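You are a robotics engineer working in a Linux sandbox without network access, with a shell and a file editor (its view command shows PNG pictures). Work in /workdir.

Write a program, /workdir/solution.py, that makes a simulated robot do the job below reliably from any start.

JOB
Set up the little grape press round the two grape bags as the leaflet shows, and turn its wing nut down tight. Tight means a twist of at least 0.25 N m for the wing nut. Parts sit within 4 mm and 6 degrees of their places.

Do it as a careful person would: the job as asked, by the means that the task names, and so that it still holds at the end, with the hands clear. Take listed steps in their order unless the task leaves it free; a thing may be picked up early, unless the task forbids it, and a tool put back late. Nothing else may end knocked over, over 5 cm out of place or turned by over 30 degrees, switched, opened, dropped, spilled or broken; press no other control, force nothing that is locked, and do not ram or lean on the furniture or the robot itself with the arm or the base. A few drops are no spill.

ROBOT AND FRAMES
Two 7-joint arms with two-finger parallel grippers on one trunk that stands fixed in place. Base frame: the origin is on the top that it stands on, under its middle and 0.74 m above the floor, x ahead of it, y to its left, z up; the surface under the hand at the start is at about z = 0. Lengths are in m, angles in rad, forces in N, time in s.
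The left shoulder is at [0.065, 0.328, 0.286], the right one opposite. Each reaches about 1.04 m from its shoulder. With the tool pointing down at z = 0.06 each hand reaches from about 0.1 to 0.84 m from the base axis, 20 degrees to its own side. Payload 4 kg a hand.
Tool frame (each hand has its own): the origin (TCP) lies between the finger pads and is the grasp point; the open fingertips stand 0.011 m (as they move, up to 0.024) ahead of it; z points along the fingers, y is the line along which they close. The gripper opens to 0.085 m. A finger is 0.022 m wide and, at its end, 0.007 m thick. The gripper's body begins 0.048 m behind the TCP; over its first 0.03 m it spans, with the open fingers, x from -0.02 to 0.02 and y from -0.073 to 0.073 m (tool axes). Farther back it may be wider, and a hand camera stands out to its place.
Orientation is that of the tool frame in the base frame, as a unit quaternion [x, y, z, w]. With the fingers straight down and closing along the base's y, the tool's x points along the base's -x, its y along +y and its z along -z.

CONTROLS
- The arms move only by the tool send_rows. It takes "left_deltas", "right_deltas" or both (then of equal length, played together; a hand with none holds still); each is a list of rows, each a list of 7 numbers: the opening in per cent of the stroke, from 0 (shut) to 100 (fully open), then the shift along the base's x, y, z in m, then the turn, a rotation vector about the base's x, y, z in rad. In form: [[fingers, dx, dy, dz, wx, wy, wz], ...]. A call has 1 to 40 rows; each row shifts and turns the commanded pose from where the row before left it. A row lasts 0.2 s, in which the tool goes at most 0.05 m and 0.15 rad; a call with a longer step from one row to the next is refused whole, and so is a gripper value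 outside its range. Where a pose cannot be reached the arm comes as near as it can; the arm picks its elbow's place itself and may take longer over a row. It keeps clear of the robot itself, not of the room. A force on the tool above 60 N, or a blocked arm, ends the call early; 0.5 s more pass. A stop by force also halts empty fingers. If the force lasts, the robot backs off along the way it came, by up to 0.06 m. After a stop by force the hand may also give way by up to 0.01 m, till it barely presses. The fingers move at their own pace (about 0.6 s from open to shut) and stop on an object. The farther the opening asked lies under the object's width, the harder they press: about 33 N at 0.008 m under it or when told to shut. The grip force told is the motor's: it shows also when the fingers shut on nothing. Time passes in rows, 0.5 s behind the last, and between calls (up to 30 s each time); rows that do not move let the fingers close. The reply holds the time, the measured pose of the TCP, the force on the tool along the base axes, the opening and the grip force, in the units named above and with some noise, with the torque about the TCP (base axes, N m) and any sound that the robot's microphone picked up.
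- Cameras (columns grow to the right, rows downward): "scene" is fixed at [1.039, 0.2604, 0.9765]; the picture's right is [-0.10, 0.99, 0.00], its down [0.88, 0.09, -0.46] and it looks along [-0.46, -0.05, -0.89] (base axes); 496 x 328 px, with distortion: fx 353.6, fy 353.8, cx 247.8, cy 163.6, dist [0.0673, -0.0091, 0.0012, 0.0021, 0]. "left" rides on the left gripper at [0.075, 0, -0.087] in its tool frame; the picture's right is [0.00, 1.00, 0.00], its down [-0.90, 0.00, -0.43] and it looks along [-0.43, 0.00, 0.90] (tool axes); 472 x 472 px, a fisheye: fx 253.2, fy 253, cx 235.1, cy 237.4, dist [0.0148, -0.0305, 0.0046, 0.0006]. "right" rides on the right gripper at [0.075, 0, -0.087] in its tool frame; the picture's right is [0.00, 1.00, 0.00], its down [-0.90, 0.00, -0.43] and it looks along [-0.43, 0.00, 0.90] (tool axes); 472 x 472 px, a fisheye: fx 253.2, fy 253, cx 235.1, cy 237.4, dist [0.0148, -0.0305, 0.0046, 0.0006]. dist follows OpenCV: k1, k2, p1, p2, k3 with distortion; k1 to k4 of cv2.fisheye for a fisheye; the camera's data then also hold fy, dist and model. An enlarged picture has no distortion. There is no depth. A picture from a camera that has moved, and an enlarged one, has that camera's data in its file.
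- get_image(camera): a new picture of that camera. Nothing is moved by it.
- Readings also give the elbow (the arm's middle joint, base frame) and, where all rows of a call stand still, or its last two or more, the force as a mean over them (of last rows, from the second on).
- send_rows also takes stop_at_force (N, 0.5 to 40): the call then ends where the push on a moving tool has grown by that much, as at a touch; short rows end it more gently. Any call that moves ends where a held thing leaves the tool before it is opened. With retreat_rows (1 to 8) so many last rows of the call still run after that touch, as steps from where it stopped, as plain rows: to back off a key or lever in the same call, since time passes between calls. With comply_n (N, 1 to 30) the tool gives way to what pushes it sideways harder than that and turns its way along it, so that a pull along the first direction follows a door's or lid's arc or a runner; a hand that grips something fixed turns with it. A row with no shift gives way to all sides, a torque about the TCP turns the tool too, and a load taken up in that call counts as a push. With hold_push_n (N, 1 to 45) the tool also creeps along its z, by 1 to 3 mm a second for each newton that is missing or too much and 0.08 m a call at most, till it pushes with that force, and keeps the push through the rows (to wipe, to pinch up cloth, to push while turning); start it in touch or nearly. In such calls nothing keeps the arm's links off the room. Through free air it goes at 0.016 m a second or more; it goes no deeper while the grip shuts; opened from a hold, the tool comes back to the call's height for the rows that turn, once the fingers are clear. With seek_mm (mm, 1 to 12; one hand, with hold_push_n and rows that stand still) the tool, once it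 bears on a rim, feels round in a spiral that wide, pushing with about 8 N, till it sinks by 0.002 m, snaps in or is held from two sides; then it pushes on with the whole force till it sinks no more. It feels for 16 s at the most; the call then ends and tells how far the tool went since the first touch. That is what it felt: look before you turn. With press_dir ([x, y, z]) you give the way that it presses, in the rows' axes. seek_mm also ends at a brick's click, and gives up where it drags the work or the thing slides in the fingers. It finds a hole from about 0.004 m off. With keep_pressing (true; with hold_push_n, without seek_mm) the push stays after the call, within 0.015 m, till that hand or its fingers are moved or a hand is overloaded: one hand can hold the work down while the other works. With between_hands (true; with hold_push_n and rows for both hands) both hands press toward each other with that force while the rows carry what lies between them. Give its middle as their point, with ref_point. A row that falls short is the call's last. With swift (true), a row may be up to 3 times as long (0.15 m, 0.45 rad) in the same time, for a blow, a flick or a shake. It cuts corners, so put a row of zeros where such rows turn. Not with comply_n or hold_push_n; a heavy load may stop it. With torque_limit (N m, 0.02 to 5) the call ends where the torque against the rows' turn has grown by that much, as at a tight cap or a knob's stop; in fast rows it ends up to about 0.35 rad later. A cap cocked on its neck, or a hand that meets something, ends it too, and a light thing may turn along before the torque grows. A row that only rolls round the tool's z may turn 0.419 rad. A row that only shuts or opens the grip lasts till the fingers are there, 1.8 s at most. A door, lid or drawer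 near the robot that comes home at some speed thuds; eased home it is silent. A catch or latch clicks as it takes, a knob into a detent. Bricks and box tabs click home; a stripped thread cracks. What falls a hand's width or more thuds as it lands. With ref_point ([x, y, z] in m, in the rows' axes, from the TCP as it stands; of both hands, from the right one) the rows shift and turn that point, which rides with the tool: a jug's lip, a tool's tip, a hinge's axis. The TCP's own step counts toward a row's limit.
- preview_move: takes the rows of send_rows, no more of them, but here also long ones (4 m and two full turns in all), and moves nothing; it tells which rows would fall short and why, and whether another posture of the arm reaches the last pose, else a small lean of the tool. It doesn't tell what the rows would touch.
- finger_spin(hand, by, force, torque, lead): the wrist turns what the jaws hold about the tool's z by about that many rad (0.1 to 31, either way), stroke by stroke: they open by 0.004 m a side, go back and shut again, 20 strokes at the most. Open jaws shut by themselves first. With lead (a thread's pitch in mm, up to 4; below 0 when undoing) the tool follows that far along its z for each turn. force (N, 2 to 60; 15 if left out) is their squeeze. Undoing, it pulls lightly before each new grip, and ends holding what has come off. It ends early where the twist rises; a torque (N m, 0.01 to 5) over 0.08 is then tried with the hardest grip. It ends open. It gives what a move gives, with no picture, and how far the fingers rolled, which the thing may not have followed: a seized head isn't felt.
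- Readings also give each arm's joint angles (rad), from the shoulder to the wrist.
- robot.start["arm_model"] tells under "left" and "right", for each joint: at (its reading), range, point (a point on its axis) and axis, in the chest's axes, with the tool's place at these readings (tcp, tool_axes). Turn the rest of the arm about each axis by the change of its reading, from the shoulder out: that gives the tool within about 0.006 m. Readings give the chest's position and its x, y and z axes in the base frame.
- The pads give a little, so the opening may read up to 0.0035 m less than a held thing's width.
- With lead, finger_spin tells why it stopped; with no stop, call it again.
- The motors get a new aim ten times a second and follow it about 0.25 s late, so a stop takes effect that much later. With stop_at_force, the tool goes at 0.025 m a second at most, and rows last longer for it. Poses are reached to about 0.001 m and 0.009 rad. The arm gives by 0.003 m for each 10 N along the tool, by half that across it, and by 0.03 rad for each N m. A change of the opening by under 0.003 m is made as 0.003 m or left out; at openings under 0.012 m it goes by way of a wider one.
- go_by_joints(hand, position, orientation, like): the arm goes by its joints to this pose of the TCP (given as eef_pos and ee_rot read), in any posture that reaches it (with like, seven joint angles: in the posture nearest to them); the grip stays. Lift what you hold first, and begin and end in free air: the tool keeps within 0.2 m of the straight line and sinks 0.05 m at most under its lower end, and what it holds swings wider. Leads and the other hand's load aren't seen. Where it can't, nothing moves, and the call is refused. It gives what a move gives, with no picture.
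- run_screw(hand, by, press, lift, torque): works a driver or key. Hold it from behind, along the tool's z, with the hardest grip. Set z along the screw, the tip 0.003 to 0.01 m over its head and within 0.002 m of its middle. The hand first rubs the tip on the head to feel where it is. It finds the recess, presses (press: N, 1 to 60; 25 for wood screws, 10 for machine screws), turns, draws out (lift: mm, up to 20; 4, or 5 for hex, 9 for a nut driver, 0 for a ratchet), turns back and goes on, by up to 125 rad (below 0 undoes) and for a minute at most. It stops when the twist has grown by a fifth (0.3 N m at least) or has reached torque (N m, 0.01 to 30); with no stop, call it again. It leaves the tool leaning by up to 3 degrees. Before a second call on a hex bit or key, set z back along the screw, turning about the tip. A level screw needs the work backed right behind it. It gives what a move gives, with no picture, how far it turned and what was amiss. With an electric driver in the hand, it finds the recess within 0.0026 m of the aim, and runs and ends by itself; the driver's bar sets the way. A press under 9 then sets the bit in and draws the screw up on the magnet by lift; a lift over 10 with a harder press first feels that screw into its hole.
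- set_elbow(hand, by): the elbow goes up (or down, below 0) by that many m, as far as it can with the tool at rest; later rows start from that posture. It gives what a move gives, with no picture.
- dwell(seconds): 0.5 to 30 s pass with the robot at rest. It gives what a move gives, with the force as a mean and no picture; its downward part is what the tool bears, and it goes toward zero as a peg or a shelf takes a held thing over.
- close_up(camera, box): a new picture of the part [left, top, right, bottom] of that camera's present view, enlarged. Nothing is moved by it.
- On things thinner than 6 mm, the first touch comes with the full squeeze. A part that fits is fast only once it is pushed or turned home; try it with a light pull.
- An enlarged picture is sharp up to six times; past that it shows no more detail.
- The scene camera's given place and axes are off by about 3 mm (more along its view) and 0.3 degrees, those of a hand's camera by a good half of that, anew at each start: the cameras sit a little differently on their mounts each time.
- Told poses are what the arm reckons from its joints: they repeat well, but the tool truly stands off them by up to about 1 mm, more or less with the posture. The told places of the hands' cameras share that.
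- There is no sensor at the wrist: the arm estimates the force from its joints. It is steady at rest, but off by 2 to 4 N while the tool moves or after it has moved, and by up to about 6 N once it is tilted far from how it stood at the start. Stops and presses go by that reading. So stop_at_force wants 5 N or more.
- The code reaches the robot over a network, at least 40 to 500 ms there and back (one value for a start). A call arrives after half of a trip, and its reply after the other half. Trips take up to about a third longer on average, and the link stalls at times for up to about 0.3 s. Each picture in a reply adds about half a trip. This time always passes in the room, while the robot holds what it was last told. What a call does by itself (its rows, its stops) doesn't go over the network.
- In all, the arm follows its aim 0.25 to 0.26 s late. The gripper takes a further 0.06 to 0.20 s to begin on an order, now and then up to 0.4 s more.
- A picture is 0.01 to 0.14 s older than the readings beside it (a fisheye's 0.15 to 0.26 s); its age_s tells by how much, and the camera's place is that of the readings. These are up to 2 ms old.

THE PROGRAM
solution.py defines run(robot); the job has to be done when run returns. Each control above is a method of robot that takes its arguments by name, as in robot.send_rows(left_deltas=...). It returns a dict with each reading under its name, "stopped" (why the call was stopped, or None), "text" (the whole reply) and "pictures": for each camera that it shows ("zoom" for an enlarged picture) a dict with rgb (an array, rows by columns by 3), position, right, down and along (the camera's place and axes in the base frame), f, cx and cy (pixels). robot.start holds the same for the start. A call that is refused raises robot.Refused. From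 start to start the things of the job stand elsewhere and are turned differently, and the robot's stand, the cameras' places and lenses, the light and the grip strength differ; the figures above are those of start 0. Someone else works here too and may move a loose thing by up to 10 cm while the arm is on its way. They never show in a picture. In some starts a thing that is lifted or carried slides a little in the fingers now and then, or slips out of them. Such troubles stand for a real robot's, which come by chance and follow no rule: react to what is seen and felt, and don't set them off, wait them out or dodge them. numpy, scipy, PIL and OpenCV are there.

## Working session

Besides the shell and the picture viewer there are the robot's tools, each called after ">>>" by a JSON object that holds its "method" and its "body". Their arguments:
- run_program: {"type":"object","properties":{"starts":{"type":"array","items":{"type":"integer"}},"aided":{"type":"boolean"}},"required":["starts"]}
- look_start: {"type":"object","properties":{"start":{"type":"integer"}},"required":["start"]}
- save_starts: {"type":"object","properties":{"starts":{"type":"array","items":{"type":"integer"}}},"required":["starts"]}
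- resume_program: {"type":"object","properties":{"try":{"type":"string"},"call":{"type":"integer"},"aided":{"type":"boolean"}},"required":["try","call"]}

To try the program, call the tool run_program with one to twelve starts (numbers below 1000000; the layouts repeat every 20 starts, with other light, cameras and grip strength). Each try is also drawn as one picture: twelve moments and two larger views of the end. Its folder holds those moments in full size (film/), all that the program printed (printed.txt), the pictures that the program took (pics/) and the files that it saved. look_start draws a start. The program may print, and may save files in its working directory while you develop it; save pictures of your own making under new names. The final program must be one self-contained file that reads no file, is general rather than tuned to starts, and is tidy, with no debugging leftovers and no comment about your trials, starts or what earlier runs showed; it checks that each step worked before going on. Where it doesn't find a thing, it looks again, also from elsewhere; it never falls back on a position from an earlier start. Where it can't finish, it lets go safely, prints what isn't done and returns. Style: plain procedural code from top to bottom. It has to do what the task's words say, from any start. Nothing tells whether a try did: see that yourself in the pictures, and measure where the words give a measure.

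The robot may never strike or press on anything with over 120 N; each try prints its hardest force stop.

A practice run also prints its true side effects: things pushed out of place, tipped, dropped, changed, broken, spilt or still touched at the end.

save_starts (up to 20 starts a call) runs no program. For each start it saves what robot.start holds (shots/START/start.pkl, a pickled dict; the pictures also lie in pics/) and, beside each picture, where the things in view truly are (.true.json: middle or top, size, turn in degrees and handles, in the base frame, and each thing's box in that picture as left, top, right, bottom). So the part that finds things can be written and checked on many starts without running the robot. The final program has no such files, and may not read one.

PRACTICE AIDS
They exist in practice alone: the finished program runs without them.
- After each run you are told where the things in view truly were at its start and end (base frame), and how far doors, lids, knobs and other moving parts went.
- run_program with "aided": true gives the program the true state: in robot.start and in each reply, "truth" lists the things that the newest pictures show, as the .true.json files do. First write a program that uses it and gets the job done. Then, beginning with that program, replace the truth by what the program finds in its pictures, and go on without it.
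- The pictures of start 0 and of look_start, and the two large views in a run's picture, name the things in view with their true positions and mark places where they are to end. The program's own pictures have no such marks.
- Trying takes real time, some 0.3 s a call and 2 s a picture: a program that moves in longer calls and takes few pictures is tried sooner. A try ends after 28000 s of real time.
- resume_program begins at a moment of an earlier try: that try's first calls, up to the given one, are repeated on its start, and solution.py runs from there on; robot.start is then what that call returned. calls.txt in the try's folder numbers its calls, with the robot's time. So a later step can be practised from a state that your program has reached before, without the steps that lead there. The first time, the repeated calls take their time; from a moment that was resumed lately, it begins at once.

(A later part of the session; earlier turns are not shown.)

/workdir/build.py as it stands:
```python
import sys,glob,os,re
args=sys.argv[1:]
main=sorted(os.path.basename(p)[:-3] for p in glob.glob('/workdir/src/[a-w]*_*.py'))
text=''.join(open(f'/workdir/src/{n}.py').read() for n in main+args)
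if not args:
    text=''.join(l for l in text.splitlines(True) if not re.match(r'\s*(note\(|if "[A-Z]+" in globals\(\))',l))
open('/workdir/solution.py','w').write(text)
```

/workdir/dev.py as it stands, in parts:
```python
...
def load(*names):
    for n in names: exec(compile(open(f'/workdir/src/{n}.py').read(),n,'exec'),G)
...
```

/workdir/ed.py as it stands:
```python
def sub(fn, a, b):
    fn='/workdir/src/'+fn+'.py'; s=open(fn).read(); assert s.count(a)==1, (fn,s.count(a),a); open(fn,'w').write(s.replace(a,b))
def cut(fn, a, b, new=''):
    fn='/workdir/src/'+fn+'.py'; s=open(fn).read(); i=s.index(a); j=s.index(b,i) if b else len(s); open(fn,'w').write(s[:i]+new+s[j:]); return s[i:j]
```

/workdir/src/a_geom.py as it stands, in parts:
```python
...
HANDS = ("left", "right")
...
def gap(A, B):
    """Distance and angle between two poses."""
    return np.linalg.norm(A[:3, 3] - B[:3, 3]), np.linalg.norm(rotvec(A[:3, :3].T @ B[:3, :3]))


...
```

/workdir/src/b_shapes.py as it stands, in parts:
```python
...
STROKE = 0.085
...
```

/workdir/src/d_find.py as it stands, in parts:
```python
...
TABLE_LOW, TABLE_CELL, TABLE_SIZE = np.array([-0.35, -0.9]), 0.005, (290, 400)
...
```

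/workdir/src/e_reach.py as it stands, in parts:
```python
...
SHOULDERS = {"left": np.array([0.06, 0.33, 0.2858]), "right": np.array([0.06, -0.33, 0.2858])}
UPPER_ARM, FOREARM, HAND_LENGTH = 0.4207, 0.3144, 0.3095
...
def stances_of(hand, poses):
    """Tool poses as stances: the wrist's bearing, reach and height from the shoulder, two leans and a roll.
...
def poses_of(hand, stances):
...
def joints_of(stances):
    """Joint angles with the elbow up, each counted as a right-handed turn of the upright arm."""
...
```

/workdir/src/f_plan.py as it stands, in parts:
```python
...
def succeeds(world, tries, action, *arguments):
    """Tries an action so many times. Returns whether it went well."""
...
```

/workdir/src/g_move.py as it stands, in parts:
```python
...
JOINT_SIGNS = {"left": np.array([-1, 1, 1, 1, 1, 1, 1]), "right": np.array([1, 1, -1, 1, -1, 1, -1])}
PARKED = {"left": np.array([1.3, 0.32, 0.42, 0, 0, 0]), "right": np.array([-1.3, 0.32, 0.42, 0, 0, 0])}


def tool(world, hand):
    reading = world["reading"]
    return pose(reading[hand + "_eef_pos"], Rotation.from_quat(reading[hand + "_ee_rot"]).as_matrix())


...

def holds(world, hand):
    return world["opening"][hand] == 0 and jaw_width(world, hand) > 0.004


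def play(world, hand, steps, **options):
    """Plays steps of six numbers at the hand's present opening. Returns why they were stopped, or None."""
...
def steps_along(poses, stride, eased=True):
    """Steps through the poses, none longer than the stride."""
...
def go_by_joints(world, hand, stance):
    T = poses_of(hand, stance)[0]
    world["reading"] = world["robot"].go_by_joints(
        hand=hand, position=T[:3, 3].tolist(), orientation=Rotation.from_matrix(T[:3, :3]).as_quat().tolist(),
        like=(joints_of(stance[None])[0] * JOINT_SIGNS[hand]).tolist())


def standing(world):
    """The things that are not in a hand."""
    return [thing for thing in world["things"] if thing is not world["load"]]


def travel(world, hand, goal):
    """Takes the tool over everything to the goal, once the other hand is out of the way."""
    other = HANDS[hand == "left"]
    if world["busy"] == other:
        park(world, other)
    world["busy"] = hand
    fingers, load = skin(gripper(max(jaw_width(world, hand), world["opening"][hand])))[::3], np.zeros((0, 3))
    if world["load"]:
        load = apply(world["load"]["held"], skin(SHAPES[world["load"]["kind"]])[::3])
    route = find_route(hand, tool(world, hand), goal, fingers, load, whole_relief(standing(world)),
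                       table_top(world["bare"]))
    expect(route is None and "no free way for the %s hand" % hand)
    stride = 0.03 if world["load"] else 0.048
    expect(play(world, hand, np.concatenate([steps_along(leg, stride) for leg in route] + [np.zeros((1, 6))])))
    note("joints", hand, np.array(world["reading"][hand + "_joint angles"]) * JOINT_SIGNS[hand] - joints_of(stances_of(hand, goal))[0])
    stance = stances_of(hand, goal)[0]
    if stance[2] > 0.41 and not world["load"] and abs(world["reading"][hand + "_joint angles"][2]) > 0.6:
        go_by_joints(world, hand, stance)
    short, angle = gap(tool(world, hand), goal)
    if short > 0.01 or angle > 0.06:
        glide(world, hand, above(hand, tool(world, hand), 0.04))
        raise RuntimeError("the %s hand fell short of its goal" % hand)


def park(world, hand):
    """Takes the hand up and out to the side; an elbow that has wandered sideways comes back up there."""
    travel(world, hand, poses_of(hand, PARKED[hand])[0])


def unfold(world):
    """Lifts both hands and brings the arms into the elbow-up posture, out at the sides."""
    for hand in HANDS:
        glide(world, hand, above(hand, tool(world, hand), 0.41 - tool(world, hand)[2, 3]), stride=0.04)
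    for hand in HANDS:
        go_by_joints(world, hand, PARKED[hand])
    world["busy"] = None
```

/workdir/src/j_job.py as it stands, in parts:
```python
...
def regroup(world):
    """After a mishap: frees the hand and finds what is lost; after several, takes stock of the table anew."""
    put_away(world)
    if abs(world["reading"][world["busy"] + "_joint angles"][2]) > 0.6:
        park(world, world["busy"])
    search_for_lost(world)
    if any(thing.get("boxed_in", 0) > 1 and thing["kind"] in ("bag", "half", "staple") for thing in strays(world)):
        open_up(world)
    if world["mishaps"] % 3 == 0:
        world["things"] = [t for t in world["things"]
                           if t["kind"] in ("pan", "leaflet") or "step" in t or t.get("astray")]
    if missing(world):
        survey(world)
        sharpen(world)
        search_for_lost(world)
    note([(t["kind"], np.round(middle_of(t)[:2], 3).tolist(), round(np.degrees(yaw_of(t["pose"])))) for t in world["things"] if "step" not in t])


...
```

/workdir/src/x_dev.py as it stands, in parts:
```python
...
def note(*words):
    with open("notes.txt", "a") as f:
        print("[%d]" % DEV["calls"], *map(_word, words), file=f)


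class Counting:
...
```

```bash
cd /workdir && grep -rn "set_elbow" --include=*.py --include=*.md --include=calls.txt . | cut -c1-160 | head; grep -h " joints " runs/02[6-9]*/notes.txt runs/030*/notes.txt | python -c "
import sys,numpy as np
v=np.array([eval(l[l.rindex('['):]) for l in sys.stdin]);print(len(v));print(np.percentile(np.abs(v),[50,90,97,99,99.8],axis=0).round(2))"; grep -c "fell short" runs/0[23]*/notes.txt | grep -v ":0"; python - <<'E'
import pickle,numpy as np
d=pickle.load(open('/workdir/shots/0/start.pkl','rb'))
for h in('left','right'):
    print(h,[np.round(j['range'],2).tolist() for j in (d['arm_model'][h]['joints'] if 'joints' in d['arm_model'][h] else [])] or d['arm_model'][h])
E
```

```text
2523
[[0.25 0.02 0.37 0.01 0.1  0.01 0.09]
 [0.75 0.12 0.89 0.02 0.55 0.1  0.41]
 [1.89 0.45 1.3  0.03 0.76 0.29 1.06]
 [2.12 0.71 1.99 0.03 1.07 0.57 1.45]
 [2.29 0.87 2.2  0.04 2.49 3.41 2.3 ]]
runs/022_start4/notes.txt:2
runs/022_start9/notes.txt:17
runs/024_start58/notes.txt:7
runs/030_start125/notes.txt:1
runs/030_start127/notes.txt:2
left {'at': [2.04221, -0.62046, 1.44897, 1.7277, 0.6175, 1.51198, 2.47924], 'range': [[-3.05433, 3.05433], [-2.19911, 2.19911], [-3.05433, 3.05433], [0.03491, 2.53073], [-3.05433, 3.05433], [-2.04204, 2.04204], [-3.05433, 3.05433]], 'point': [[0.06, 0.33, -0.1283], [0.0648, 0.3276, 0.0], [0.126, 0.4337, 0.1712], [0.1785, 0.5384, 0.346], [0.3397, 0.4064, 0.3378], [0.4231, 0.3413, 0.3317], [0.4233, 0.3412, 0.1642]], 'axis': [[0.0, 0.0, -1.0], [0.891, -0.4541, 0.0], [0.264, 0.5181, 0.8136], [0.4749, 0.6644, -0.5772], [0.788, -0.6131, -0.0573], [0.6141, 0.7892, 0.0012], [0.0019, 0.0, -1.0]], 'slides': [False, False, False, False, False, False, False], 'tcp': [0.4236, 0.3412, 0.0222], 'tool_axes': [[-1.0, -0.0011, -0.0019], [-0.0011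, 1.0, 0.0], [0.0019, 0.0, -1.0]]}
right {'at': [0.57421, 0.27122, -0.19024, 1.5303, 0.05131, 1.34425, 2.37086], 'range': [[-3.05433, 3.05433], [-2.19911, 2.19911], [-3.05433, 3.05433], [0.03491, 2.53073], [-3.05433, 3.05433], [-2.04204, 2.04204], [-3.05433, 3.05433]], 'point': [[0.06, -0.33, -0.1283], [0.0629, -0.3345, 0.0], [0.1137, -0.3093, 0.2027], [0.1566, -0.274, 0.4057], [0.2982, -0.1281, 0.3594], [0.3722, -0.0561, 0.3357], [0.3721, -0.0558, 0.1683]], 'axis': [[0.0, 0.0, 1.0], [-0.5432, 0.8396, 0.0], [-0.2249, -0.1455, -0.9635], [-0.6864, 0.7255, 0.0507], [-0.7001, -0.678, 0.2238], [-0.6956, 0.7185, 0.0007], [-0.0001, -0.001, 1.0]], 'slides': [False, False, False, False, False, False, False], 'tcp': [0.3722, -0.0557, 0.0262], 'tool_axes': [[-1.0, 0.0015, -0.0001], [0.0015, 1.0, 0.001], [0.0001, 0.001, -1.0]]}
```

```bash
cd /workdir && cat > src/x_elbow.py <<'E'


def run(robot):
    robot = Counting(robot)
    world = {"robot": robot, "reading": robot.start, "opening": dict.fromkeys(HANDS, STROKE), "mounts": dict.fromkeys(HANDS, np.eye(4)), "busy": None, "load": None, "things": [], "fallen": set(), "bare": np.zeros(TABLE_SIZE, bool), "goals": [], "failures": {hand: [] for hand in HANDS}}
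    unfold(world)
    def dev(hand, s):
        j = joints_of(np.array([s]))[0]
        e = SHOULDERS[hand] + UPPER_ARM * np.array([np.sin(j[1]) * np.cos(j[0]), np.sin(j[1]) * np.sin(j[0]), np.cos(j[1])])
        return np.array(world["reading"][hand + "_joint angles"]) * JOINT_SIGNS[hand] - j, np.array(world["reading"][hand + "_elbow"]) - e
    for hand, seq in (("right", [(0.38, 0.68, 0.2, 0, -0.84, 0.9), (0.9, 0.42, 0.28, 0, -0.84, 1.7), (2.2, 0.3, 0.25, 0, 0.3, -0.13), (0.8, 0.55, 0.3, 0, 0.3, 1.5), (0.0, 0.5, 0.25, 0, 0, -1.9)]),
                      ("left", [(-0.4, 0.6, 0.3, 0, 0.6, -1.5), (-1.3, 0.45, 0.25, 0, -0.5, 1.7), (0.2, 0.5, 0.25, 0, 0, 0)])):
        for s in seq:
            s = np.array(s)
            a = stances_of(hand, tool(world, hand))[0]
            play(world, hand, np.r_[steps_along(poses_of(hand, np.linspace(a, s, 40)), 0.048), np.zeros((1, 6))])
            T, t0 = tool(world, hand), world["reading"]["t"]
            print(hand, s, "\n  before", *dev(hand, s))
            try:
                world["reading"] = robot.set_elbow(hand=hand, by=0.3)
                print("  after ", *dev(hand, s), np.round(gap(T, tool(world, hand)), 4), round(world["reading"]["t"] - t0, 1), [l for l in world["reading"]["text"].split("\n") if "elbow" in l and "_elbow" not in l])
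            except robot.Refused as e:
                print("  refused", e)
        play(world, hand, np.r_[steps_along(poses_of(hand, np.linspace(s, PARKED[hand], 40)), 0.048), np.zeros((1, 6))])
E
python build.py x_dev x_elbow
```

```text
(no output)
```

>>> {"method": "run_program", "body": {"starts": [125], "aided": true}}

```text
start 125: the program ran to its end; ended at 97 s after 24 calls; force stops 0; side effects: none; picture: runs/031_start125/film.png
truly, at the start (base frame, m): press pan middle [0.399, 0.136, 0.105], turned -132.0 degrees; basket half middle [0.174, 0.033, 0.05], turned -153.0 degrees; staple middle [0.522, -0.086, 0.033], turned 135.0 degrees; grape bag middle [0.252, -0.075, 0.025], turned 34.0 degrees; press board middle [0.357, -0.192, 0.015], turned 133.0 degrees; press block middle [0.329, -0.005, 0.011], turned -45.0 degrees; press block middle [0.486, -0.021, 0.011], turned -122.0 degrees; basket half middle [0.538, 0.37, 0.05], turned 62.0 degrees; staple middle [0.581, -0.027, 0.033], turned 135.0 degrees; grape bag middle [0.716, 0.431, 0.025], turned -164.0 degrees; press board middle [0.76, 0.322, 0.015], turned -111.0 degrees; press block middle [0.662, 0.151, 0.011], turned 152.0 degrees; press block middle [0.802, 0.198, 0.011], turned -105.0 degrees; thrust plate middle [-0.074, -0.181, 0.013], turned -159.0 degrees; wing nut middle [0.647, 0.541, 0.017], turned -89.0 degrees; leaflet middle [0.375, 0.518, 0.133], turned 49.0 degrees
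truly, at the end (base frame, m): press pan middle [0.399, 0.136, 0.105], turned -132.0 degrees; basket half middle [0.174, 0.033, 0.05], turned -153.0 degrees; staple middle [0.522, -0.086, 0.033], turned 135.0 degrees; grape bag middle [0.252, -0.075, 0.025], turned 34.0 degrees; press board middle [0.357, -0.192, 0.015], turned 133.0 degrees; press block middle [0.329, -0.005, 0.011], turned -45.0 degrees; press block middle [0.486, -0.021, 0.011], turned -122.0 degrees; basket half middle [0.538, 0.37, 0.05], turned 62.0 degrees; staple middle [0.581, -0.027, 0.033], turned 135.0 degrees; grape bag middle [0.716, 0.431, 0.025], turned -164.0 degrees; press board middle [0.76, 0.322, 0.015], turned -111.0 degrees; press block middle [0.662, 0.151, 0.011], turned 152.0 degrees; press block middle [0.802, 0.198, 0.011], turned -105.0 degrees; thrust plate middle [-0.074, -0.181, 0.013], turned -159.0 degrees; wing nut middle [0.647, 0.541, 0.017], turned -89.0 degrees; leaflet middle [0.375, 0.518, 0.133], turned 49.0 degrees
right [ 0.38  0.68  0.2   0.   -0.84  0.9 ] 
  before [-0.14  0.05  0.62 -0.01 -0.64 -0.08  0.18] [ 0.03 -0.05 -0.02]
  after  [-0.06  0.01  0.24  0.01 -0.23 -0.05  0.06] [ 0.01 -0.02 -0.  ] [0. 0.] 2.1 []
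right [ 0.9   0.42  0.28  0.   -0.84  1.7 ] 
  before [-0.56  0.11  0.79 -0.02 -0.26 -0.19  0.22] [ 0.08 -0.05 -0.02]
  after  [-0.48  0.08  0.67 -0.02 -0.21 -0.16  0.17] [ 0.07 -0.04 -0.01] [0. 0.] 1.4 []
right [ 2.2   0.3   0.25  0.    0.3  -0.13] 
  before [-0.81  0.11  0.22 -0.18  0.11 -0.41 -0.91] [ 0.04  0.05 -0.01]
  after  [-0.81  0.11  0.22 -0.19  0.11 -0.4  -0.91] [ 0.04  0.05 -0.01] [0. 0.] 1.3 []
right [0.8  0.55 0.3  0.   0.3  1.5 ] 
  before [ 0.04 -0.   -0.08  0.    0.04 -0.01 -0.03] [-0.  0.  0.]
  after  [ 0.04 -0.   -0.08  0.    0.04 -0.01 -0.03] [-0.  0.  0.] [0. 0.] 1.2 []
right [ 0.    0.5   0.25  0.    0.   -1.9 ] 
  before [ 0.59  0.16 -1.05  0.03  0.59  0.14 -0.5 ] [ 0.02  0.14 -0.04]
  after  [ 0.3   0.02 -0.49  0.02  0.26  0.02 -0.22] [ 0.    0.06 -0.01] [0. 0.] 2.2 []
left [-0.4  0.6  0.3  0.   0.6 -1.5] 
  before [ 0.14  0.03 -0.38 -0.01  0.25  0.09 -0.11] [ 0.02  0.04 -0.01]
  after  [ 0.09  0.02 -0.22 -0.01  0.15  0.05 -0.07] [ 0.01  0.03 -0.  ] [0. 0.] 1.6 []
left [-1.3   0.45  0.25  0.   -0.5   1.7 ] 
  before [-0.14 -0.    0.19  0.01 -0.07 -0.04  0.07] [-0.02 -0.    0.  ]
  after  [-0.14 -0.    0.19  0.01 -0.07 -0.04  0.07] [-0.02 -0.    0.  ] [0. 0.] 1.3 []
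left [0.2  0.5  0.25 0.   0.   0.  ] 
  before [-0.08  0.    0.13 -0.   -0.07  0.01  0.05] [ 0.   -0.01 -0.  ]
  after  [-0.08  0.    0.13 -0.   -0.07  0.01  0.05] [ 0.   -0.01 -0.  ] [0. 0.] 1.3 []
```

```bash
cd /workdir && python - <<'E'
from ed import *
sub('g_move','''"right": np.array([-1.3, 0.32, 0.42, 0, 0, 0])}
''','''"right": np.array([-1.3, 0.32, 0.42, 0, 0, 0])}
STRETCHED = np.array([0, 0.45, 0.42, 0, -1.3, 0])
''')
sub('g_move','''def holds(world, hand):''','''def joints(world, hand):
    return world["reading"][hand + "_joint angles"] * JOINT_SIGNS[hand]


def holds(world, hand):''')
sub('g_move','''def standing(world):''','''def keep_posture(world, hand):
    """Brings an elbow that has wandered sideways back up; high over the table, the arm goes back by its joints."""
    stance = stances_of(hand, tool(world, hand))[0]
    wanted = joints_of(stance[None])[0]
    if stance[2] > 0.41 and not world["load"] and np.abs(joints(world, hand) - wanted).max() > 0.6:
        succeeds(world, 1, go_by_joints, hand, stance)
    elif world["reading"][hand + "_elbow"][2] < SHOULDERS[hand][2] + UPPER_ARM * np.cos(wanted[1]) - 0.015:
        world["reading"] = world["robot"].set_elbow(hand=hand, by=0.3)
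    note("posture", joints(world, hand) - wanted)


def standing(world):''')
cut('g_move','''    stance = stances_of(hand, goal)[0]
    if stance[2] > 0.41''','''    short, angle''','''    keep_posture(world, hand)
''')
cut('g_move','def park(','def unfold(','''def park(world, hand):
    """Takes the hand up and out to the side. A wrist that has flipped over is stretched out to turn it back."""
    travel(world, hand, poses_of(hand, PARKED[hand])[0])
    for stance in (STRETCHED, PARKED[hand]) if joints(world, hand)[5] < 0 else ():
        travel(world, hand, poses_of(hand, stance)[0])


''')
sub('j_job','''    if abs(world["reading"][world["busy"] + "_joint angles"][2]) > 0.6:''','''    if (np.abs(joints(world, world["busy"])[[2, 4]]) > (0.6, 1.9)).any():''')
open('src/x_elbow.py','w').write('''

def run(robot):
    robot = Counting(robot)
    world = {"robot": robot, "reading": robot.start, "opening": dict.fromkeys(HANDS, STROKE), "mounts": dict.fromkeys(HANDS, np.eye(4)), "busy": None, "load": None, "things": [], "fallen": set(), "bare": np.zeros(TABLE_SIZE, bool), "goals": [], "failures": {hand: [] for hand in HANDS}}
    unfold(world)
    for hand, s in (("right", 1), ("left", 1), ("right", -1), ("left", -1)):
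        travel(world, hand, poses_of(hand, STRETCHED)[0])
        j = joints_of(STRETCHED[None])[0]
        print(hand, "stretched", j, joints(world, hand))
        T = poses_of(hand, STRETCHED)[0]
        j[4:] = s * 2.7, -j[5], -s * 2.7
        try:
            world["reading"] = robot.go_by_joints(hand=hand, position=T[:3, 3].tolist(), orientation=Rotation.from_matrix(T[:3, :3]).as_quat().tolist(), like=(j * JOINT_SIGNS[hand]).tolist())
        except robot.Refused as e:
            print(e)
        print("  flipped", joints(world, hand))
        succeeds(world, 1, travel, hand, poses_of(hand, np.array([0, 0.45, 0.3, 0, 0, 0]))[0])
        print("  down", joints(world, hand))
        succeeds(world, 1, park, hand)
        print("  parked", joints(world, hand))
''')
E
python build.py x_dev x_elbow
```

```text
(no output)
```

>>> {"method": "run_program", "body": {"starts": [125], "aided": true}}

```text
start 125: the program ran to its end; ended at 224 s after 43 calls; force stops 0; side effects: none; picture: runs/032_start125/film.png
truly, at the start (base frame, m): press pan middle [0.399, 0.136, 0.105], turned -132.0 degrees; basket half middle [0.174, 0.033, 0.05], turned -153.0 degrees; staple middle [0.522, -0.086, 0.033], turned 135.0 degrees; grape bag middle [0.252, -0.075, 0.025], turned 34.0 degrees; press board middle [0.357, -0.192, 0.015], turned 133.0 degrees; press block middle [0.329, -0.005, 0.011], turned -45.0 degrees; press block middle [0.486, -0.021, 0.011], turned -122.0 degrees; basket half middle [0.538, 0.37, 0.05], turned 62.0 degrees; staple middle [0.581, -0.027, 0.033], turned 135.0 degrees; grape bag middle [0.716, 0.431, 0.025], turned -164.0 degrees; press board middle [0.76, 0.322, 0.015], turned -111.0 degrees; press block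 middle [0.662, 0.151, 0.011], turned 152.0 degrees; press block middle [0.802, 0.198, 0.011], turned -105.0 degrees; thrust plate middle [-0.074, -0.181, 0.013], turned -159.0 degrees; wing nut middle [0.647, 0.541, 0.017], turned -89.0 degrees; leaflet middle [0.375, 0.518, 0.133], turned 49.0 degrees
truly, at the end (base frame, m): press pan middle [0.399, 0.136, 0.105], turned -132.0 degrees; basket half middle [0.174, 0.033, 0.05], turned -153.0 degrees; staple middle [0.522, -0.086, 0.033], turned 135.0 degrees; grape bag middle [0.252, -0.075, 0.025], turned 34.0 degrees; press board middle [0.357, -0.192, 0.015], turned 133.0 degrees; press block middle [0.329, -0.005, 0.011], turned -45.0 degrees; press block middle [0.486, -0.021, 0.011], turned -122.0 degrees; basket half middle [0.538, 0.37, 0.05], turned 62.0 degrees; staple middle [0.581, -0.027, 0.033], turned 135.0 degrees; grape bag middle [0.716, 0.431, 0.025], turned -164.0 degrees; press board middle [0.76, 0.322, 0.015], turned -111.0 degrees; press block middle [0.662, 0.151, 0.011], turned 152.0 degrees; press block middle [0.802, 0.198, 0.011], turned -105.0 degrees; thrust plate middle [-0.074, -0.181, 0.013], turned -159.0 degrees; wing nut middle [0.647, 0.541, 0.017], turned -89.0 degrees; leaflet middle [0.375, 0.518, 0.133], turned 49.0 degrees
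right stretched [ 0.    0.33  0.    1.17  0.    0.34 -0.  ] [-0.13  0.34  0.21  1.17 -0.25  0.34  0.18]
  flipped [-0.23  0.35  0.36  1.17  2.71 -0.35 -2.83]
  down [-0.3   0.41  0.45  1.49  2.96 -1.29 -2.98]
Trouble: it found no way there; nothing moved
  parked [-0.74  0.   -0.57  1.57 -0.    1.57 -0.01]
left stretched [ 0.    0.33  0.    1.17  0.    0.34 -0.  ] [ 0.09  0.34 -0.13  1.16  0.14  0.35 -0.1 ]
  flipped [-0.21  0.33  0.34  1.18  2.74 -0.36 -2.84]
  down [-0.24  0.37  0.34  1.51  3.02 -1.28 -3.02]
Trouble: it found no way there; nothing moved
  parked [ 0.81 -0.    0.5   1.58 -0.01  1.57  0.01]
right stretched [ 0.    0.33  0.    1.17  0.    0.34 -0.  ] [ 0.    0.33 -0.    1.18 -0.01  0.33  0.02]
  flipped [ 0.22  0.34 -0.35  1.18 -2.76 -0.36  2.86]
  down [ 0.21  0.36 -0.3   1.52 -3.04 -1.28  3.04]
Trouble: it found no way there; nothing moved
  parked [-0.8  -0.   -0.51  1.58  0.    1.57 -0.01]
left stretched [ 0.    0.33  0.    1.17  0.    0.34 -0.  ] [ 0.01  0.33 -0.02  1.18  0.    0.33 -0.  ]
  flipped [ 0.21  0.35 -0.33  1.17 -2.76 -0.35  2.86]
  down [ 0.27  0.4  -0.39  1.49 -2.99 -1.29  3.  ]
Trouble: it found no way there; nothing moved
  parked [0.75 0.   0.56 1.57 0.   1.57 0.01]
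```

```bash
cd /workdir && ls && wc -l src/*.py && ls runs | tail -20
```

```text
bak
build.py
dev.py
ed.py
lint.py
model_fit.pkl
mont.py
n.sh
pics
runs
shots
showview.py
solution.py
src
start0
stats.sh
t_blk.py
t_cal.py
t_cal2.py
t_col.py
t_dbg.py
t_drops.py
t_err.py
t_find.py
t_grip.py
t_grip2.py
t_lay.py
t_leaf.py
t_load.py
t_lying.py
t_model.py
t_obl.py
t_panfit.py
t_plan.py
t_pocket.py
t_pole.py
t_reach.py
t_review.py
t_s2.py
t_search.py
t_slide.py
t_staple.py
t_sy.py
v
   160 src/a_geom.py
   159 src/b_shapes.py
   163 src/c_fit.py
   164 src/d_find.py
   212 src/e_reach.py
   235 src/f_plan.py
   132 src/g_move.py
   248 src/h_look.py
   189 src/hh_search.py
   218 src/i_work.py
   209 src/j_job.py
    59 src/x_basic.py
     4 src/x_c1.py
    49 src/x_chaos.py
    59 src/x_dev.py
    21 src/x_elbow.py
    24 src/x_explore.py
    44 src/x_nut.py
    42 src/x_param.py
    24 src/x_pocket.py
    33 src/x_probe.py
    31 src/x_run.py
    17 src/x_survey.py
  2496 total
028_start109
028_start113
028_start116
028_start118
028_start119
029_start120
029_start121
029_start122
030_start125
030_start126
030_start127
030_start128
030_start130
030_start131
030_start132
030_start134
030_start135
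030_start137
031_start125
032_start125
```

```bash
cd /workdir && cat src/a_geom.py src/b_shapes.py
```

```text
"""Sets up the little grape press round its two bags, and turns the wing nut down tight.

The hands' cameras find the parts by colour and outline, and solid models of the parts are fitted to the edges in the
pictures. Step by step, as the leaflet shows, a part is picked up, sighted in the fingers together with the press,
lowered by feel and looked at in its place. A part that was moved or has fallen is searched for and taken up again.
"""
import functools
import itertools

import cv2
import numpy as np
from scipy.spatial.transform import Rotation, Slerp

UP = np.array([0.0, 0.0, 1.0])
HANDS = ("left", "right")
CONTRAST = np.array([[0.33, 1.0, 0.0], [0.33, -1.0, -1.0], [0.33, 0.0, 1.0]], np.float32)


# ---------------------------------------------------------------- poses

def unit(v):
    v = np.asarray(v, float)
    return v / (np.linalg.norm(v, axis=-1, keepdims=True) + 1e-12)


def turn(vec):
    """Rotation matrix of a rotation vector."""
    return cv2.Rodrigues(np.asarray(vec, float))[0]


def rotvec(R):
    return Rotation.from_matrix(R).as_rotvec()


def pose(p=(0, 0, 0), R=np.eye(3)):
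    T = np.eye(4)
    T[:3, :3], T[:3, 3] = R, p
    return T


def flat(x, y, z=0.0, yaw=0.0):
    return pose((x, y, z), turn((0, 0, yaw)))


def inv(T):
    return pose(-T[:3, :3].T @ T[:3, 3], T[:3, :3].T)


def apply(T, points):
    return np.asarray(points, float) @ T[:3, :3].T + T[:3, 3]


def shifted(T, by):
    return pose(T[:3, 3] + by, T[:3, :3])


def twisted(T, twist, about):
    """T shifted by twist[:3] and turned by twist[3:] about a point."""
    R = turn(twist[3:])
    return pose(about + twist[:3] + R @ (T[:3, 3] - about), R @ T[:3, :3])


def yaw_of(T):
    return np.arctan2(T[1, 0], T[0, 0])


def wrap(angle, period=2 * np.pi):
    return (angle + period / 2) % period - period / 2


def gap(A, B):
    """Distance and angle between two poses."""
    return np.linalg.norm(A[:3, 3] - B[:3, 3]), np.linalg.norm(rotvec(A[:3, :3].T @ B[:3, :3]))


# ---------------------------------------------------------------- solids

def loft(rings, colour, solid=True, edges=True):
    """A piece stretched over rings of equally many corners: its faces, edges and corners."""
    V = np.array(rings, float)
    caps = [unit(np.cross(r - r.mean(0), np.roll(r, -1, 0) - r.mean(0)).sum(0)) for r in (V[0], V[-1])]
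    if caps[1] @ (V[-1].mean(0) - V[0].mean(0)) < 0:
        return loft(V[:, ::-1], colour, solid, edges)
    W = np.roll(V, -1, 1)
    side = unit(np.cross(W[1:] - V[:-1], V[1:] - W[:-1]))
    faces = np.concatenate([np.broadcast_to(-caps[0], V[:1].shape), side, np.broadcast_to(caps[1], V[:1].shape)])
    lines = np.concatenate([np.stack([V, W, faces[:-1], faces[1:]], 2).reshape(-1, 4, 3),
                            np.stack([V[:-1], V[1:], side, np.roll(side, 1, 1)], 2).reshape(-1, 4, 3)])
    corners = V.reshape(-1, 3)
    normals = np.concatenate([[-caps[0], caps[1]], side.reshape(-1, 3)])
    return {"corners": corners, "normals": normals, "offsets": (corners @ normals.T).max(0), "colour": colour,
            "solid": solid, "rings": V, "lines": lines if edges else lines[:0], "middle": corners.mean(0),
            "radius": np.linalg.norm(corners - corners.mean(0), axis=1).max()}


def prism(outline, z0, z1, colour, place=np.eye(4), **options):
    rings = [apply(place, np.c_[outline, np.broadcast_to(z, len(outline))]) for z in (z0, z1)]
    return loft(rings, colour, **options)


def rectangle(x0, x1, y0, y1):
    return np.array([[x0, y0], [x1, y0], [x1, y1], [x0, y1]])


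def arc(radius, a0, a1, count):
    a = np.linspace(a0, a1, count)
    return radius * np.c_[np.cos(a), np.sin(a)]


def circle(radius, count=24, at=(0, 0)):
    return arc(radius, 0, 2 * np.pi, count + 1)[:-1] + at


def bore(outline, z):
    """The rim of a hole in a face that looks up."""
    piece = prism(outline, z - 1e-4, z, None, solid=False)
    top = piece["lines"][len(outline):2 * len(outline)].copy()
    top[:, 2] = unit(UP + 0.02 * top[:, 2])
    return dict(piece, lines=top, hole=True)


def model(pieces, spacing=0.003):
    """Pieces joined to a model, with points sampled along their edges."""
    lines = np.concatenate([p["lines"] for p in pieces])
    owner = np.concatenate([np.full(len(p["lines"]), i) for i, p in enumerate(pieces)])
    bend = np.array([-1 if p.get("smooth") else 2 if p.get("hole") else 0.6 for p in pieces])
    crease = (lines[:, 2] * lines[:, 3]).sum(1) < bend[owner]
    counts = np.maximum(1, np.round(np.linalg.norm(lines[:, 1] - lines[:, 0], axis=1) / spacing)).astype(int)
    line = np.repeat(np.arange(len(lines)), counts)
    part = np.concatenate([(np.arange(n) + 0.5) / n for n in counts] + [np.zeros(0)])
    corners = np.concatenate([p["corners"] for p in pieces])
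    middle = (corners.min(0) + corners.max(0)) / 2
    return {"pieces": pieces, "line": line, "part": part, "owner": owner[line], "crease": crease[line],
            "points": lines[line, 0] + part[:, None] * (lines[line, 1] - lines[line, 0]),
            "runs": unit(lines[line, 1] - lines[line, 0]), "faces": lines[line, 2:],
            "corners": corners, "middle": middle, "radius": np.linalg.norm(corners - middle, axis=1).max()}


def hidden(points, eye, blockers):
    """Which points lie behind a solid of the blockers (model, pose, growth), seen from the eye."""
    out = np.zeros(len(points), bool)
    for shape, T, growth in blockers:
        back = inv(T)
        e = apply(back, eye)
        rays = apply(back, points) - e
        length = np.linalg.norm(rays, axis=1)
        rays /= length[:, None]
        for piece in shape["pieces"]:
            if not piece["solid"]:
                continue
            to = piece["middle"] - e
            near = np.flatnonzero(~out & (to @ to - (rays @ to) ** 2 < (piece["radius"] + abs(growth)) ** 2))
            if len(near):
                slope = rays[near] @ piece["normals"].T
                cross = (piece["offsets"] + growth - piece["normals"] @ e) / np.where(slope == 0, 1e-12, slope)
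                enter = np.where(slope < 0, cross, 0).max(1)
                leave = np.where(slope >= 0, cross, 9).min(1)
                out[near] = enter < np.minimum(leave, length[near] - 0.0005)
    return out


# ---------------------------------------------------------------- the parts and the gripper

FLOOR, NUT_SEAT, THREAD_START, SPINDLE_TOP = 0.04, 0.19, 0.2005, 0.209
EYE = np.array([0.0852, 0.011, 0.086])
PIN_LENGTH = 0.027
STROKE = 0.085
POSTS = np.array([[-0.04, 0], [0.06, 0.33], [0.06, -0.33]])
LEAFLET_FACE = pose((0, -0.0965, 0), turn((np.pi / 3, 0, 0)))


def pan_pieces():
    south = -np.pi / 2
    outer = np.r_[[[0.0178, -0.135]], arc(0.11, south + 0.162, south + 2 * np.pi - 0.162, 48), [[-0.0178, -0.135]]]
    inner = np.r_[[[-0.014, -0.135]], arc(0.1042, south + 2 * np.pi - 0.134, south + 0.134, 48), [[0.014, -0.135]]]
    foot, top = np.repeat([0.044, 0.037], 50), np.repeat([0.0536, 0.0546], 50)
    pieces = [prism(np.r_[outer, inner], foot, top, "red", solid=False),
              prism(circle(0.107), 0.03, FLOOR, "red", edges=False),
              prism(rectangle(-0.016, 0.016, -0.134, -0.1), 0.03, FLOOR, "red", edges=False),
              loft([np.c_[circle(r, 16), np.full(16, z)] for r, z in
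                    ((0.007, FLOOR), (0.007, SPINDLE_TOP - 0.004), (0.005, SPINDLE_TOP))], "pale")]
    for side in (1, -1):
        pieces += [prism(rectangle(0.077, 0.083, -0.0048, 0.0048), FLOOR, 0.048, "red", flat(0, 0, 0, side * a))
                   for a in np.radians([40, 90, 140])]
        pieces.append(prism(rectangle(side * 0.064, side * 0.078, -0.0022, 0.0022), FLOOR, 0.0437, "red"))
    return pieces


def half_pieces():
    pieces = [prism(rectangle(0.065, 0.0732, -0.009, 0.009), 0, 0.1, "wood", flat(0, 0, 0, a))
              for a in np.linspace(0.1873, np.pi - 0.1873, 10)]
    hoop = np.r_[arc(0.0754, 0.045, np.pi - 0.045, 25), arc(0.072, np.pi - 0.045, 0.045, 25)]
    pieces += [prism(hoop, z, z + 0.014, "dark", solid=False) for z in (0.012, 0.0723)]
    for side in (1, -1):
        at = (side * EYE[0], EYE[1])
        pieces += [prism(circle(0.007, 16, at), 0.064, EYE[2], "dark"), bore(circle(0.0036, 16, at), EYE[2])]
    return pieces


def bag_pieces():
    oval = np.sign(circle(1)) * np.abs(circle(1)) ** 0.773
    bag = loft([np.c_[oval * (a, b), np.full(24, z)] for a, b, z in
                ((0.037, 0.0166, 0), (0.0437, 0.0199, 0.007), (0.046, 0.0208, 0.025), (0.0437, 0.0199, 0.044),
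                 (0.037, 0.017, 0.05))], "purple")
    return [dict(bag, smooth=True)]


def staple_pieces():
    core = np.repeat(rectangle(-0.0034, 0.0034, -0.0154, 0.0154), 4, 0)
    rounding = np.concatenate([arc(0.0015, a, a + np.pi / 2, 4) for a in np.pi * np.array([1, 1.5, 0, 0.5])])
    head = loft([np.c_[core + share * rounding, np.full(16, PIN_LENGTH + z)] for share, z in
                 ((0.3, 0), (0.75, 0.0005), (1, 0.0015), (1, 0.0285), (0.75, 0.0295), (0.3, 0.03))], "yellow")
    pins = [loft([np.c_[circle(r, 16, (0, y)), np.full(16, z)] for r, z in
                  ((0.0008, 0), (0.003, 0.004), (0.003, PIN_LENGTH))], "pale") for y in (EYE[1], -EYE[1])]
    return [dict(piece, smooth=True) for piece in (head, *pins)]


def board_pieces():
    outline = np.r_[arc(0.063, 0.031, np.pi - 0.031, 25), rectangle(-0.009, 0.009, 0.002, 0.009)[[0, 3, 2, 1]]]
    return [prism(outline, 0, 0.012, "wood"), prism(rectangle(-0.043, 0.043, 0.019, 0.039), 0.012, 0.03, "wood")]


def nut_pieces():
    wing = np.array([[0.015, 0.0075], [0.0457, 0.0154], [0.0478, 0.0308], [0.0364, 0.0326], [0.015, 0.0225]])
    wings = [loft([np.c_[side * wing[:, 0], np.full(5, y), wing[:, 1]] for y in (-0.0058, 0.0058)], "red")
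             for side in (1, -1)]
    return [prism(circle(0.017, 32), 0, 0.028, "red"), bore(circle(0.0073), 0.028), *wings]


def leaflet_pieces():
    rungs = np.linspace(0, 0.305, 7)
    pieces = [prism(rectangle(-0.21, 0.21, a, b), -0.002, 0, "pale", LEAFLET_FACE) for a, b in zip(rungs, rungs[1:])]
    drawings = [(x, y, 0.025) for x in (-0.154, -0.052, 0.05, 0.152) for y in (0.125, 0.217)]
    for x, y, r in drawings + [(-0.156, 0.022, 0.018), (-0.026, 0.047, 0.028), (0.127, 0.052, 0.03)]:
        pieces.append(prism(circle(r, 10, (x, y)), 0, 0.001, "print", LEAFLET_FACE, solid=False, edges=False))
    return pieces


SHAPES = {
    "pan": model(pan_pieces()),
    "bag": model(bag_pieces(), 0.002),
    "half": model(half_pieces()),
    "staple": model(staple_pieces(), 0.001),
    "board": model(board_pieces(), 0.002),
    "block": model([prism(rectangle(-0.045, 0.045, -0.011, 0.011), 0, 0.022, "wood")], 0.002),
    "plate": model([prism(circle(0.044, 48), 0, 0.006, "dark"), prism(circle(0.018, 32), 0.006, 0.026, "dark"),
                    bore(circle(0.0076), 0.026)], 0.002),
    "nut": model(nut_pieces(), 0.002),
    "holder": model([prism(rectangle(-0.075, 0.075, -0.025, 0.025), 0, 0.029, "wood")]),
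    "leaflet": model(leaflet_pieces(), 0.01),
    "robot": model([prism(circle(0.047), 0, 0.045, None), prism(rectangle(-0.11, 0.03, -0.035, 0.035), 0, 0.125, None),
                    prism(circle(0.04, 12, POSTS[0]), 0, 1.0, None),
                    *[prism(circle(0.056, 12, post), 0, 0.78, None) for post in POSTS[1:]]], 1.0),
}


def linkage(width):
    """The angle of the finger links, and how far the finger tips stand ahead of the TCP, at an opening."""
    angle = np.arcsin((width / 2 - 0.0057) / 0.0575)
    return angle, 0.0575 * np.cos(angle) - 0.0331


def link_piece(a, b, radius, half_a, half_b):
    """A gripper link between two joints (y, z), half_a and half_b wide along the tool's x."""
    along = unit(np.subtract(b, a)) * radius
    out = np.array([along[1], -along[0]])
    outline = np.array([a - along + out / 2, a + out, b + out, b + along + out / 2,
                        b + along - out / 2, b - out, a - out, a - along - out / 2])
    halves = np.array([half_a, half_a, half_b, half_b, half_b, half_b, half_a, half_a])
    return loft([np.c_[s * halves, outline] for s in (-1, 1)], "dark")


@functools.lru_cache(maxsize=None)
def gripper_at(millimetres):
    y = millimetres / 2000
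    angle, tip = linkage(2 * y)
    knuckle = np.array([y + 0.0075, tip - 0.0445])
    heel = knuckle + (0.018, -0.0065)
    crank = np.array([0.0306, -0.0836])
    crank_end = crank + 0.0318 * np.array([np.cos(0.57 - angle), np.sin(0.57 - angle)])
    back = rectangle(y + 0.007, y + 0.013, tip - 0.04, tip - 0.0065)
    bridge = np.array([[y + 0.007, tip - 0.038], [y + 0.013, tip - 0.038], heel + 0.004, heel + (0.004, -0.005),
                       knuckle - 0.005])
    pieces = [loft([np.c_[rectangle(-a, a, -b, b), np.full(4, z)] for a, b, z in
                    ((0.012, 0.021, -0.049), (0.026, 0.043, -0.083), (0.034, 0.038, -0.105))], "dark"),
              prism(circle(0.039, 12), -0.17, -0.105, "dark"), prism(circle(0.046, 12), -0.3, -0.17, "dark"),
              prism(rectangle(-0.054, -0.03, -0.018, 0.018), -0.124, -0.085, "dark"),
              prism(rectangle(0.04, 0.1, -0.016, 0.016), -0.13, -0.085, "dark", solid=False),
              prism(rectangle(0.03, 0.08, -0.046, 0.046), -0.17, -0.14, "dark")]
    for side in (np.array([1, 1]), np.array([-1, 1])):
        pad = rectangle(y, y + 0.007, tip - 0.0375, tip)
        pieces += [loft([np.c_[np.full(len(shape), x), shape * side] for x in (-half, half)], "dark")
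                   for shape, half in ((pad, 0.011), (back, 0.0075), (bridge, 0.0075))]
        pieces += [link_piece(side * (0.0132, -0.0776), side * knuckle, 0.006, 0.0195, 0.0135),
                   link_piece(side * crank_end, side * heel, 0.006, 0.0135, 0.0135),
                   link_piece(side * crank, side * crank_end, 0.009, 0.006, 0.006)]
    return model(pieces, 1.0)


def gripper(width):
    return gripper_at(int(round(1000 * np.clip(width, 0, STROKE))))


def skin(shape):
    """Points all over a model's surface, closer together on its small pieces."""
    if "skin" not in shape:
        points = [shape["corners"]]
        for piece in shape["pieces"]:
            step = np.clip(piece["radius"] / 10, 0.002, 0.009)
            for a, b in piece["lines"][:, :2]:
                points.append(np.linspace(a, b, int(np.linalg.norm(b - a) / step) + 2))
            if piece["solid"]:
                low, high = piece["corners"].min(0), piece["corners"].max(0)
                grid = np.stack(np.meshgrid(*map(np.arange, low, high, [1.5 * step] * 3)), -1).reshape(-1, 3)
                depth = (piece["offsets"] - grid @ piece["normals"].T).min(1)
                points.append(grid[(depth >= 0) & (depth < 1.5 * step)])
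        shape["skin"] = np.concatenate(points)
    return shape["skin"]
```

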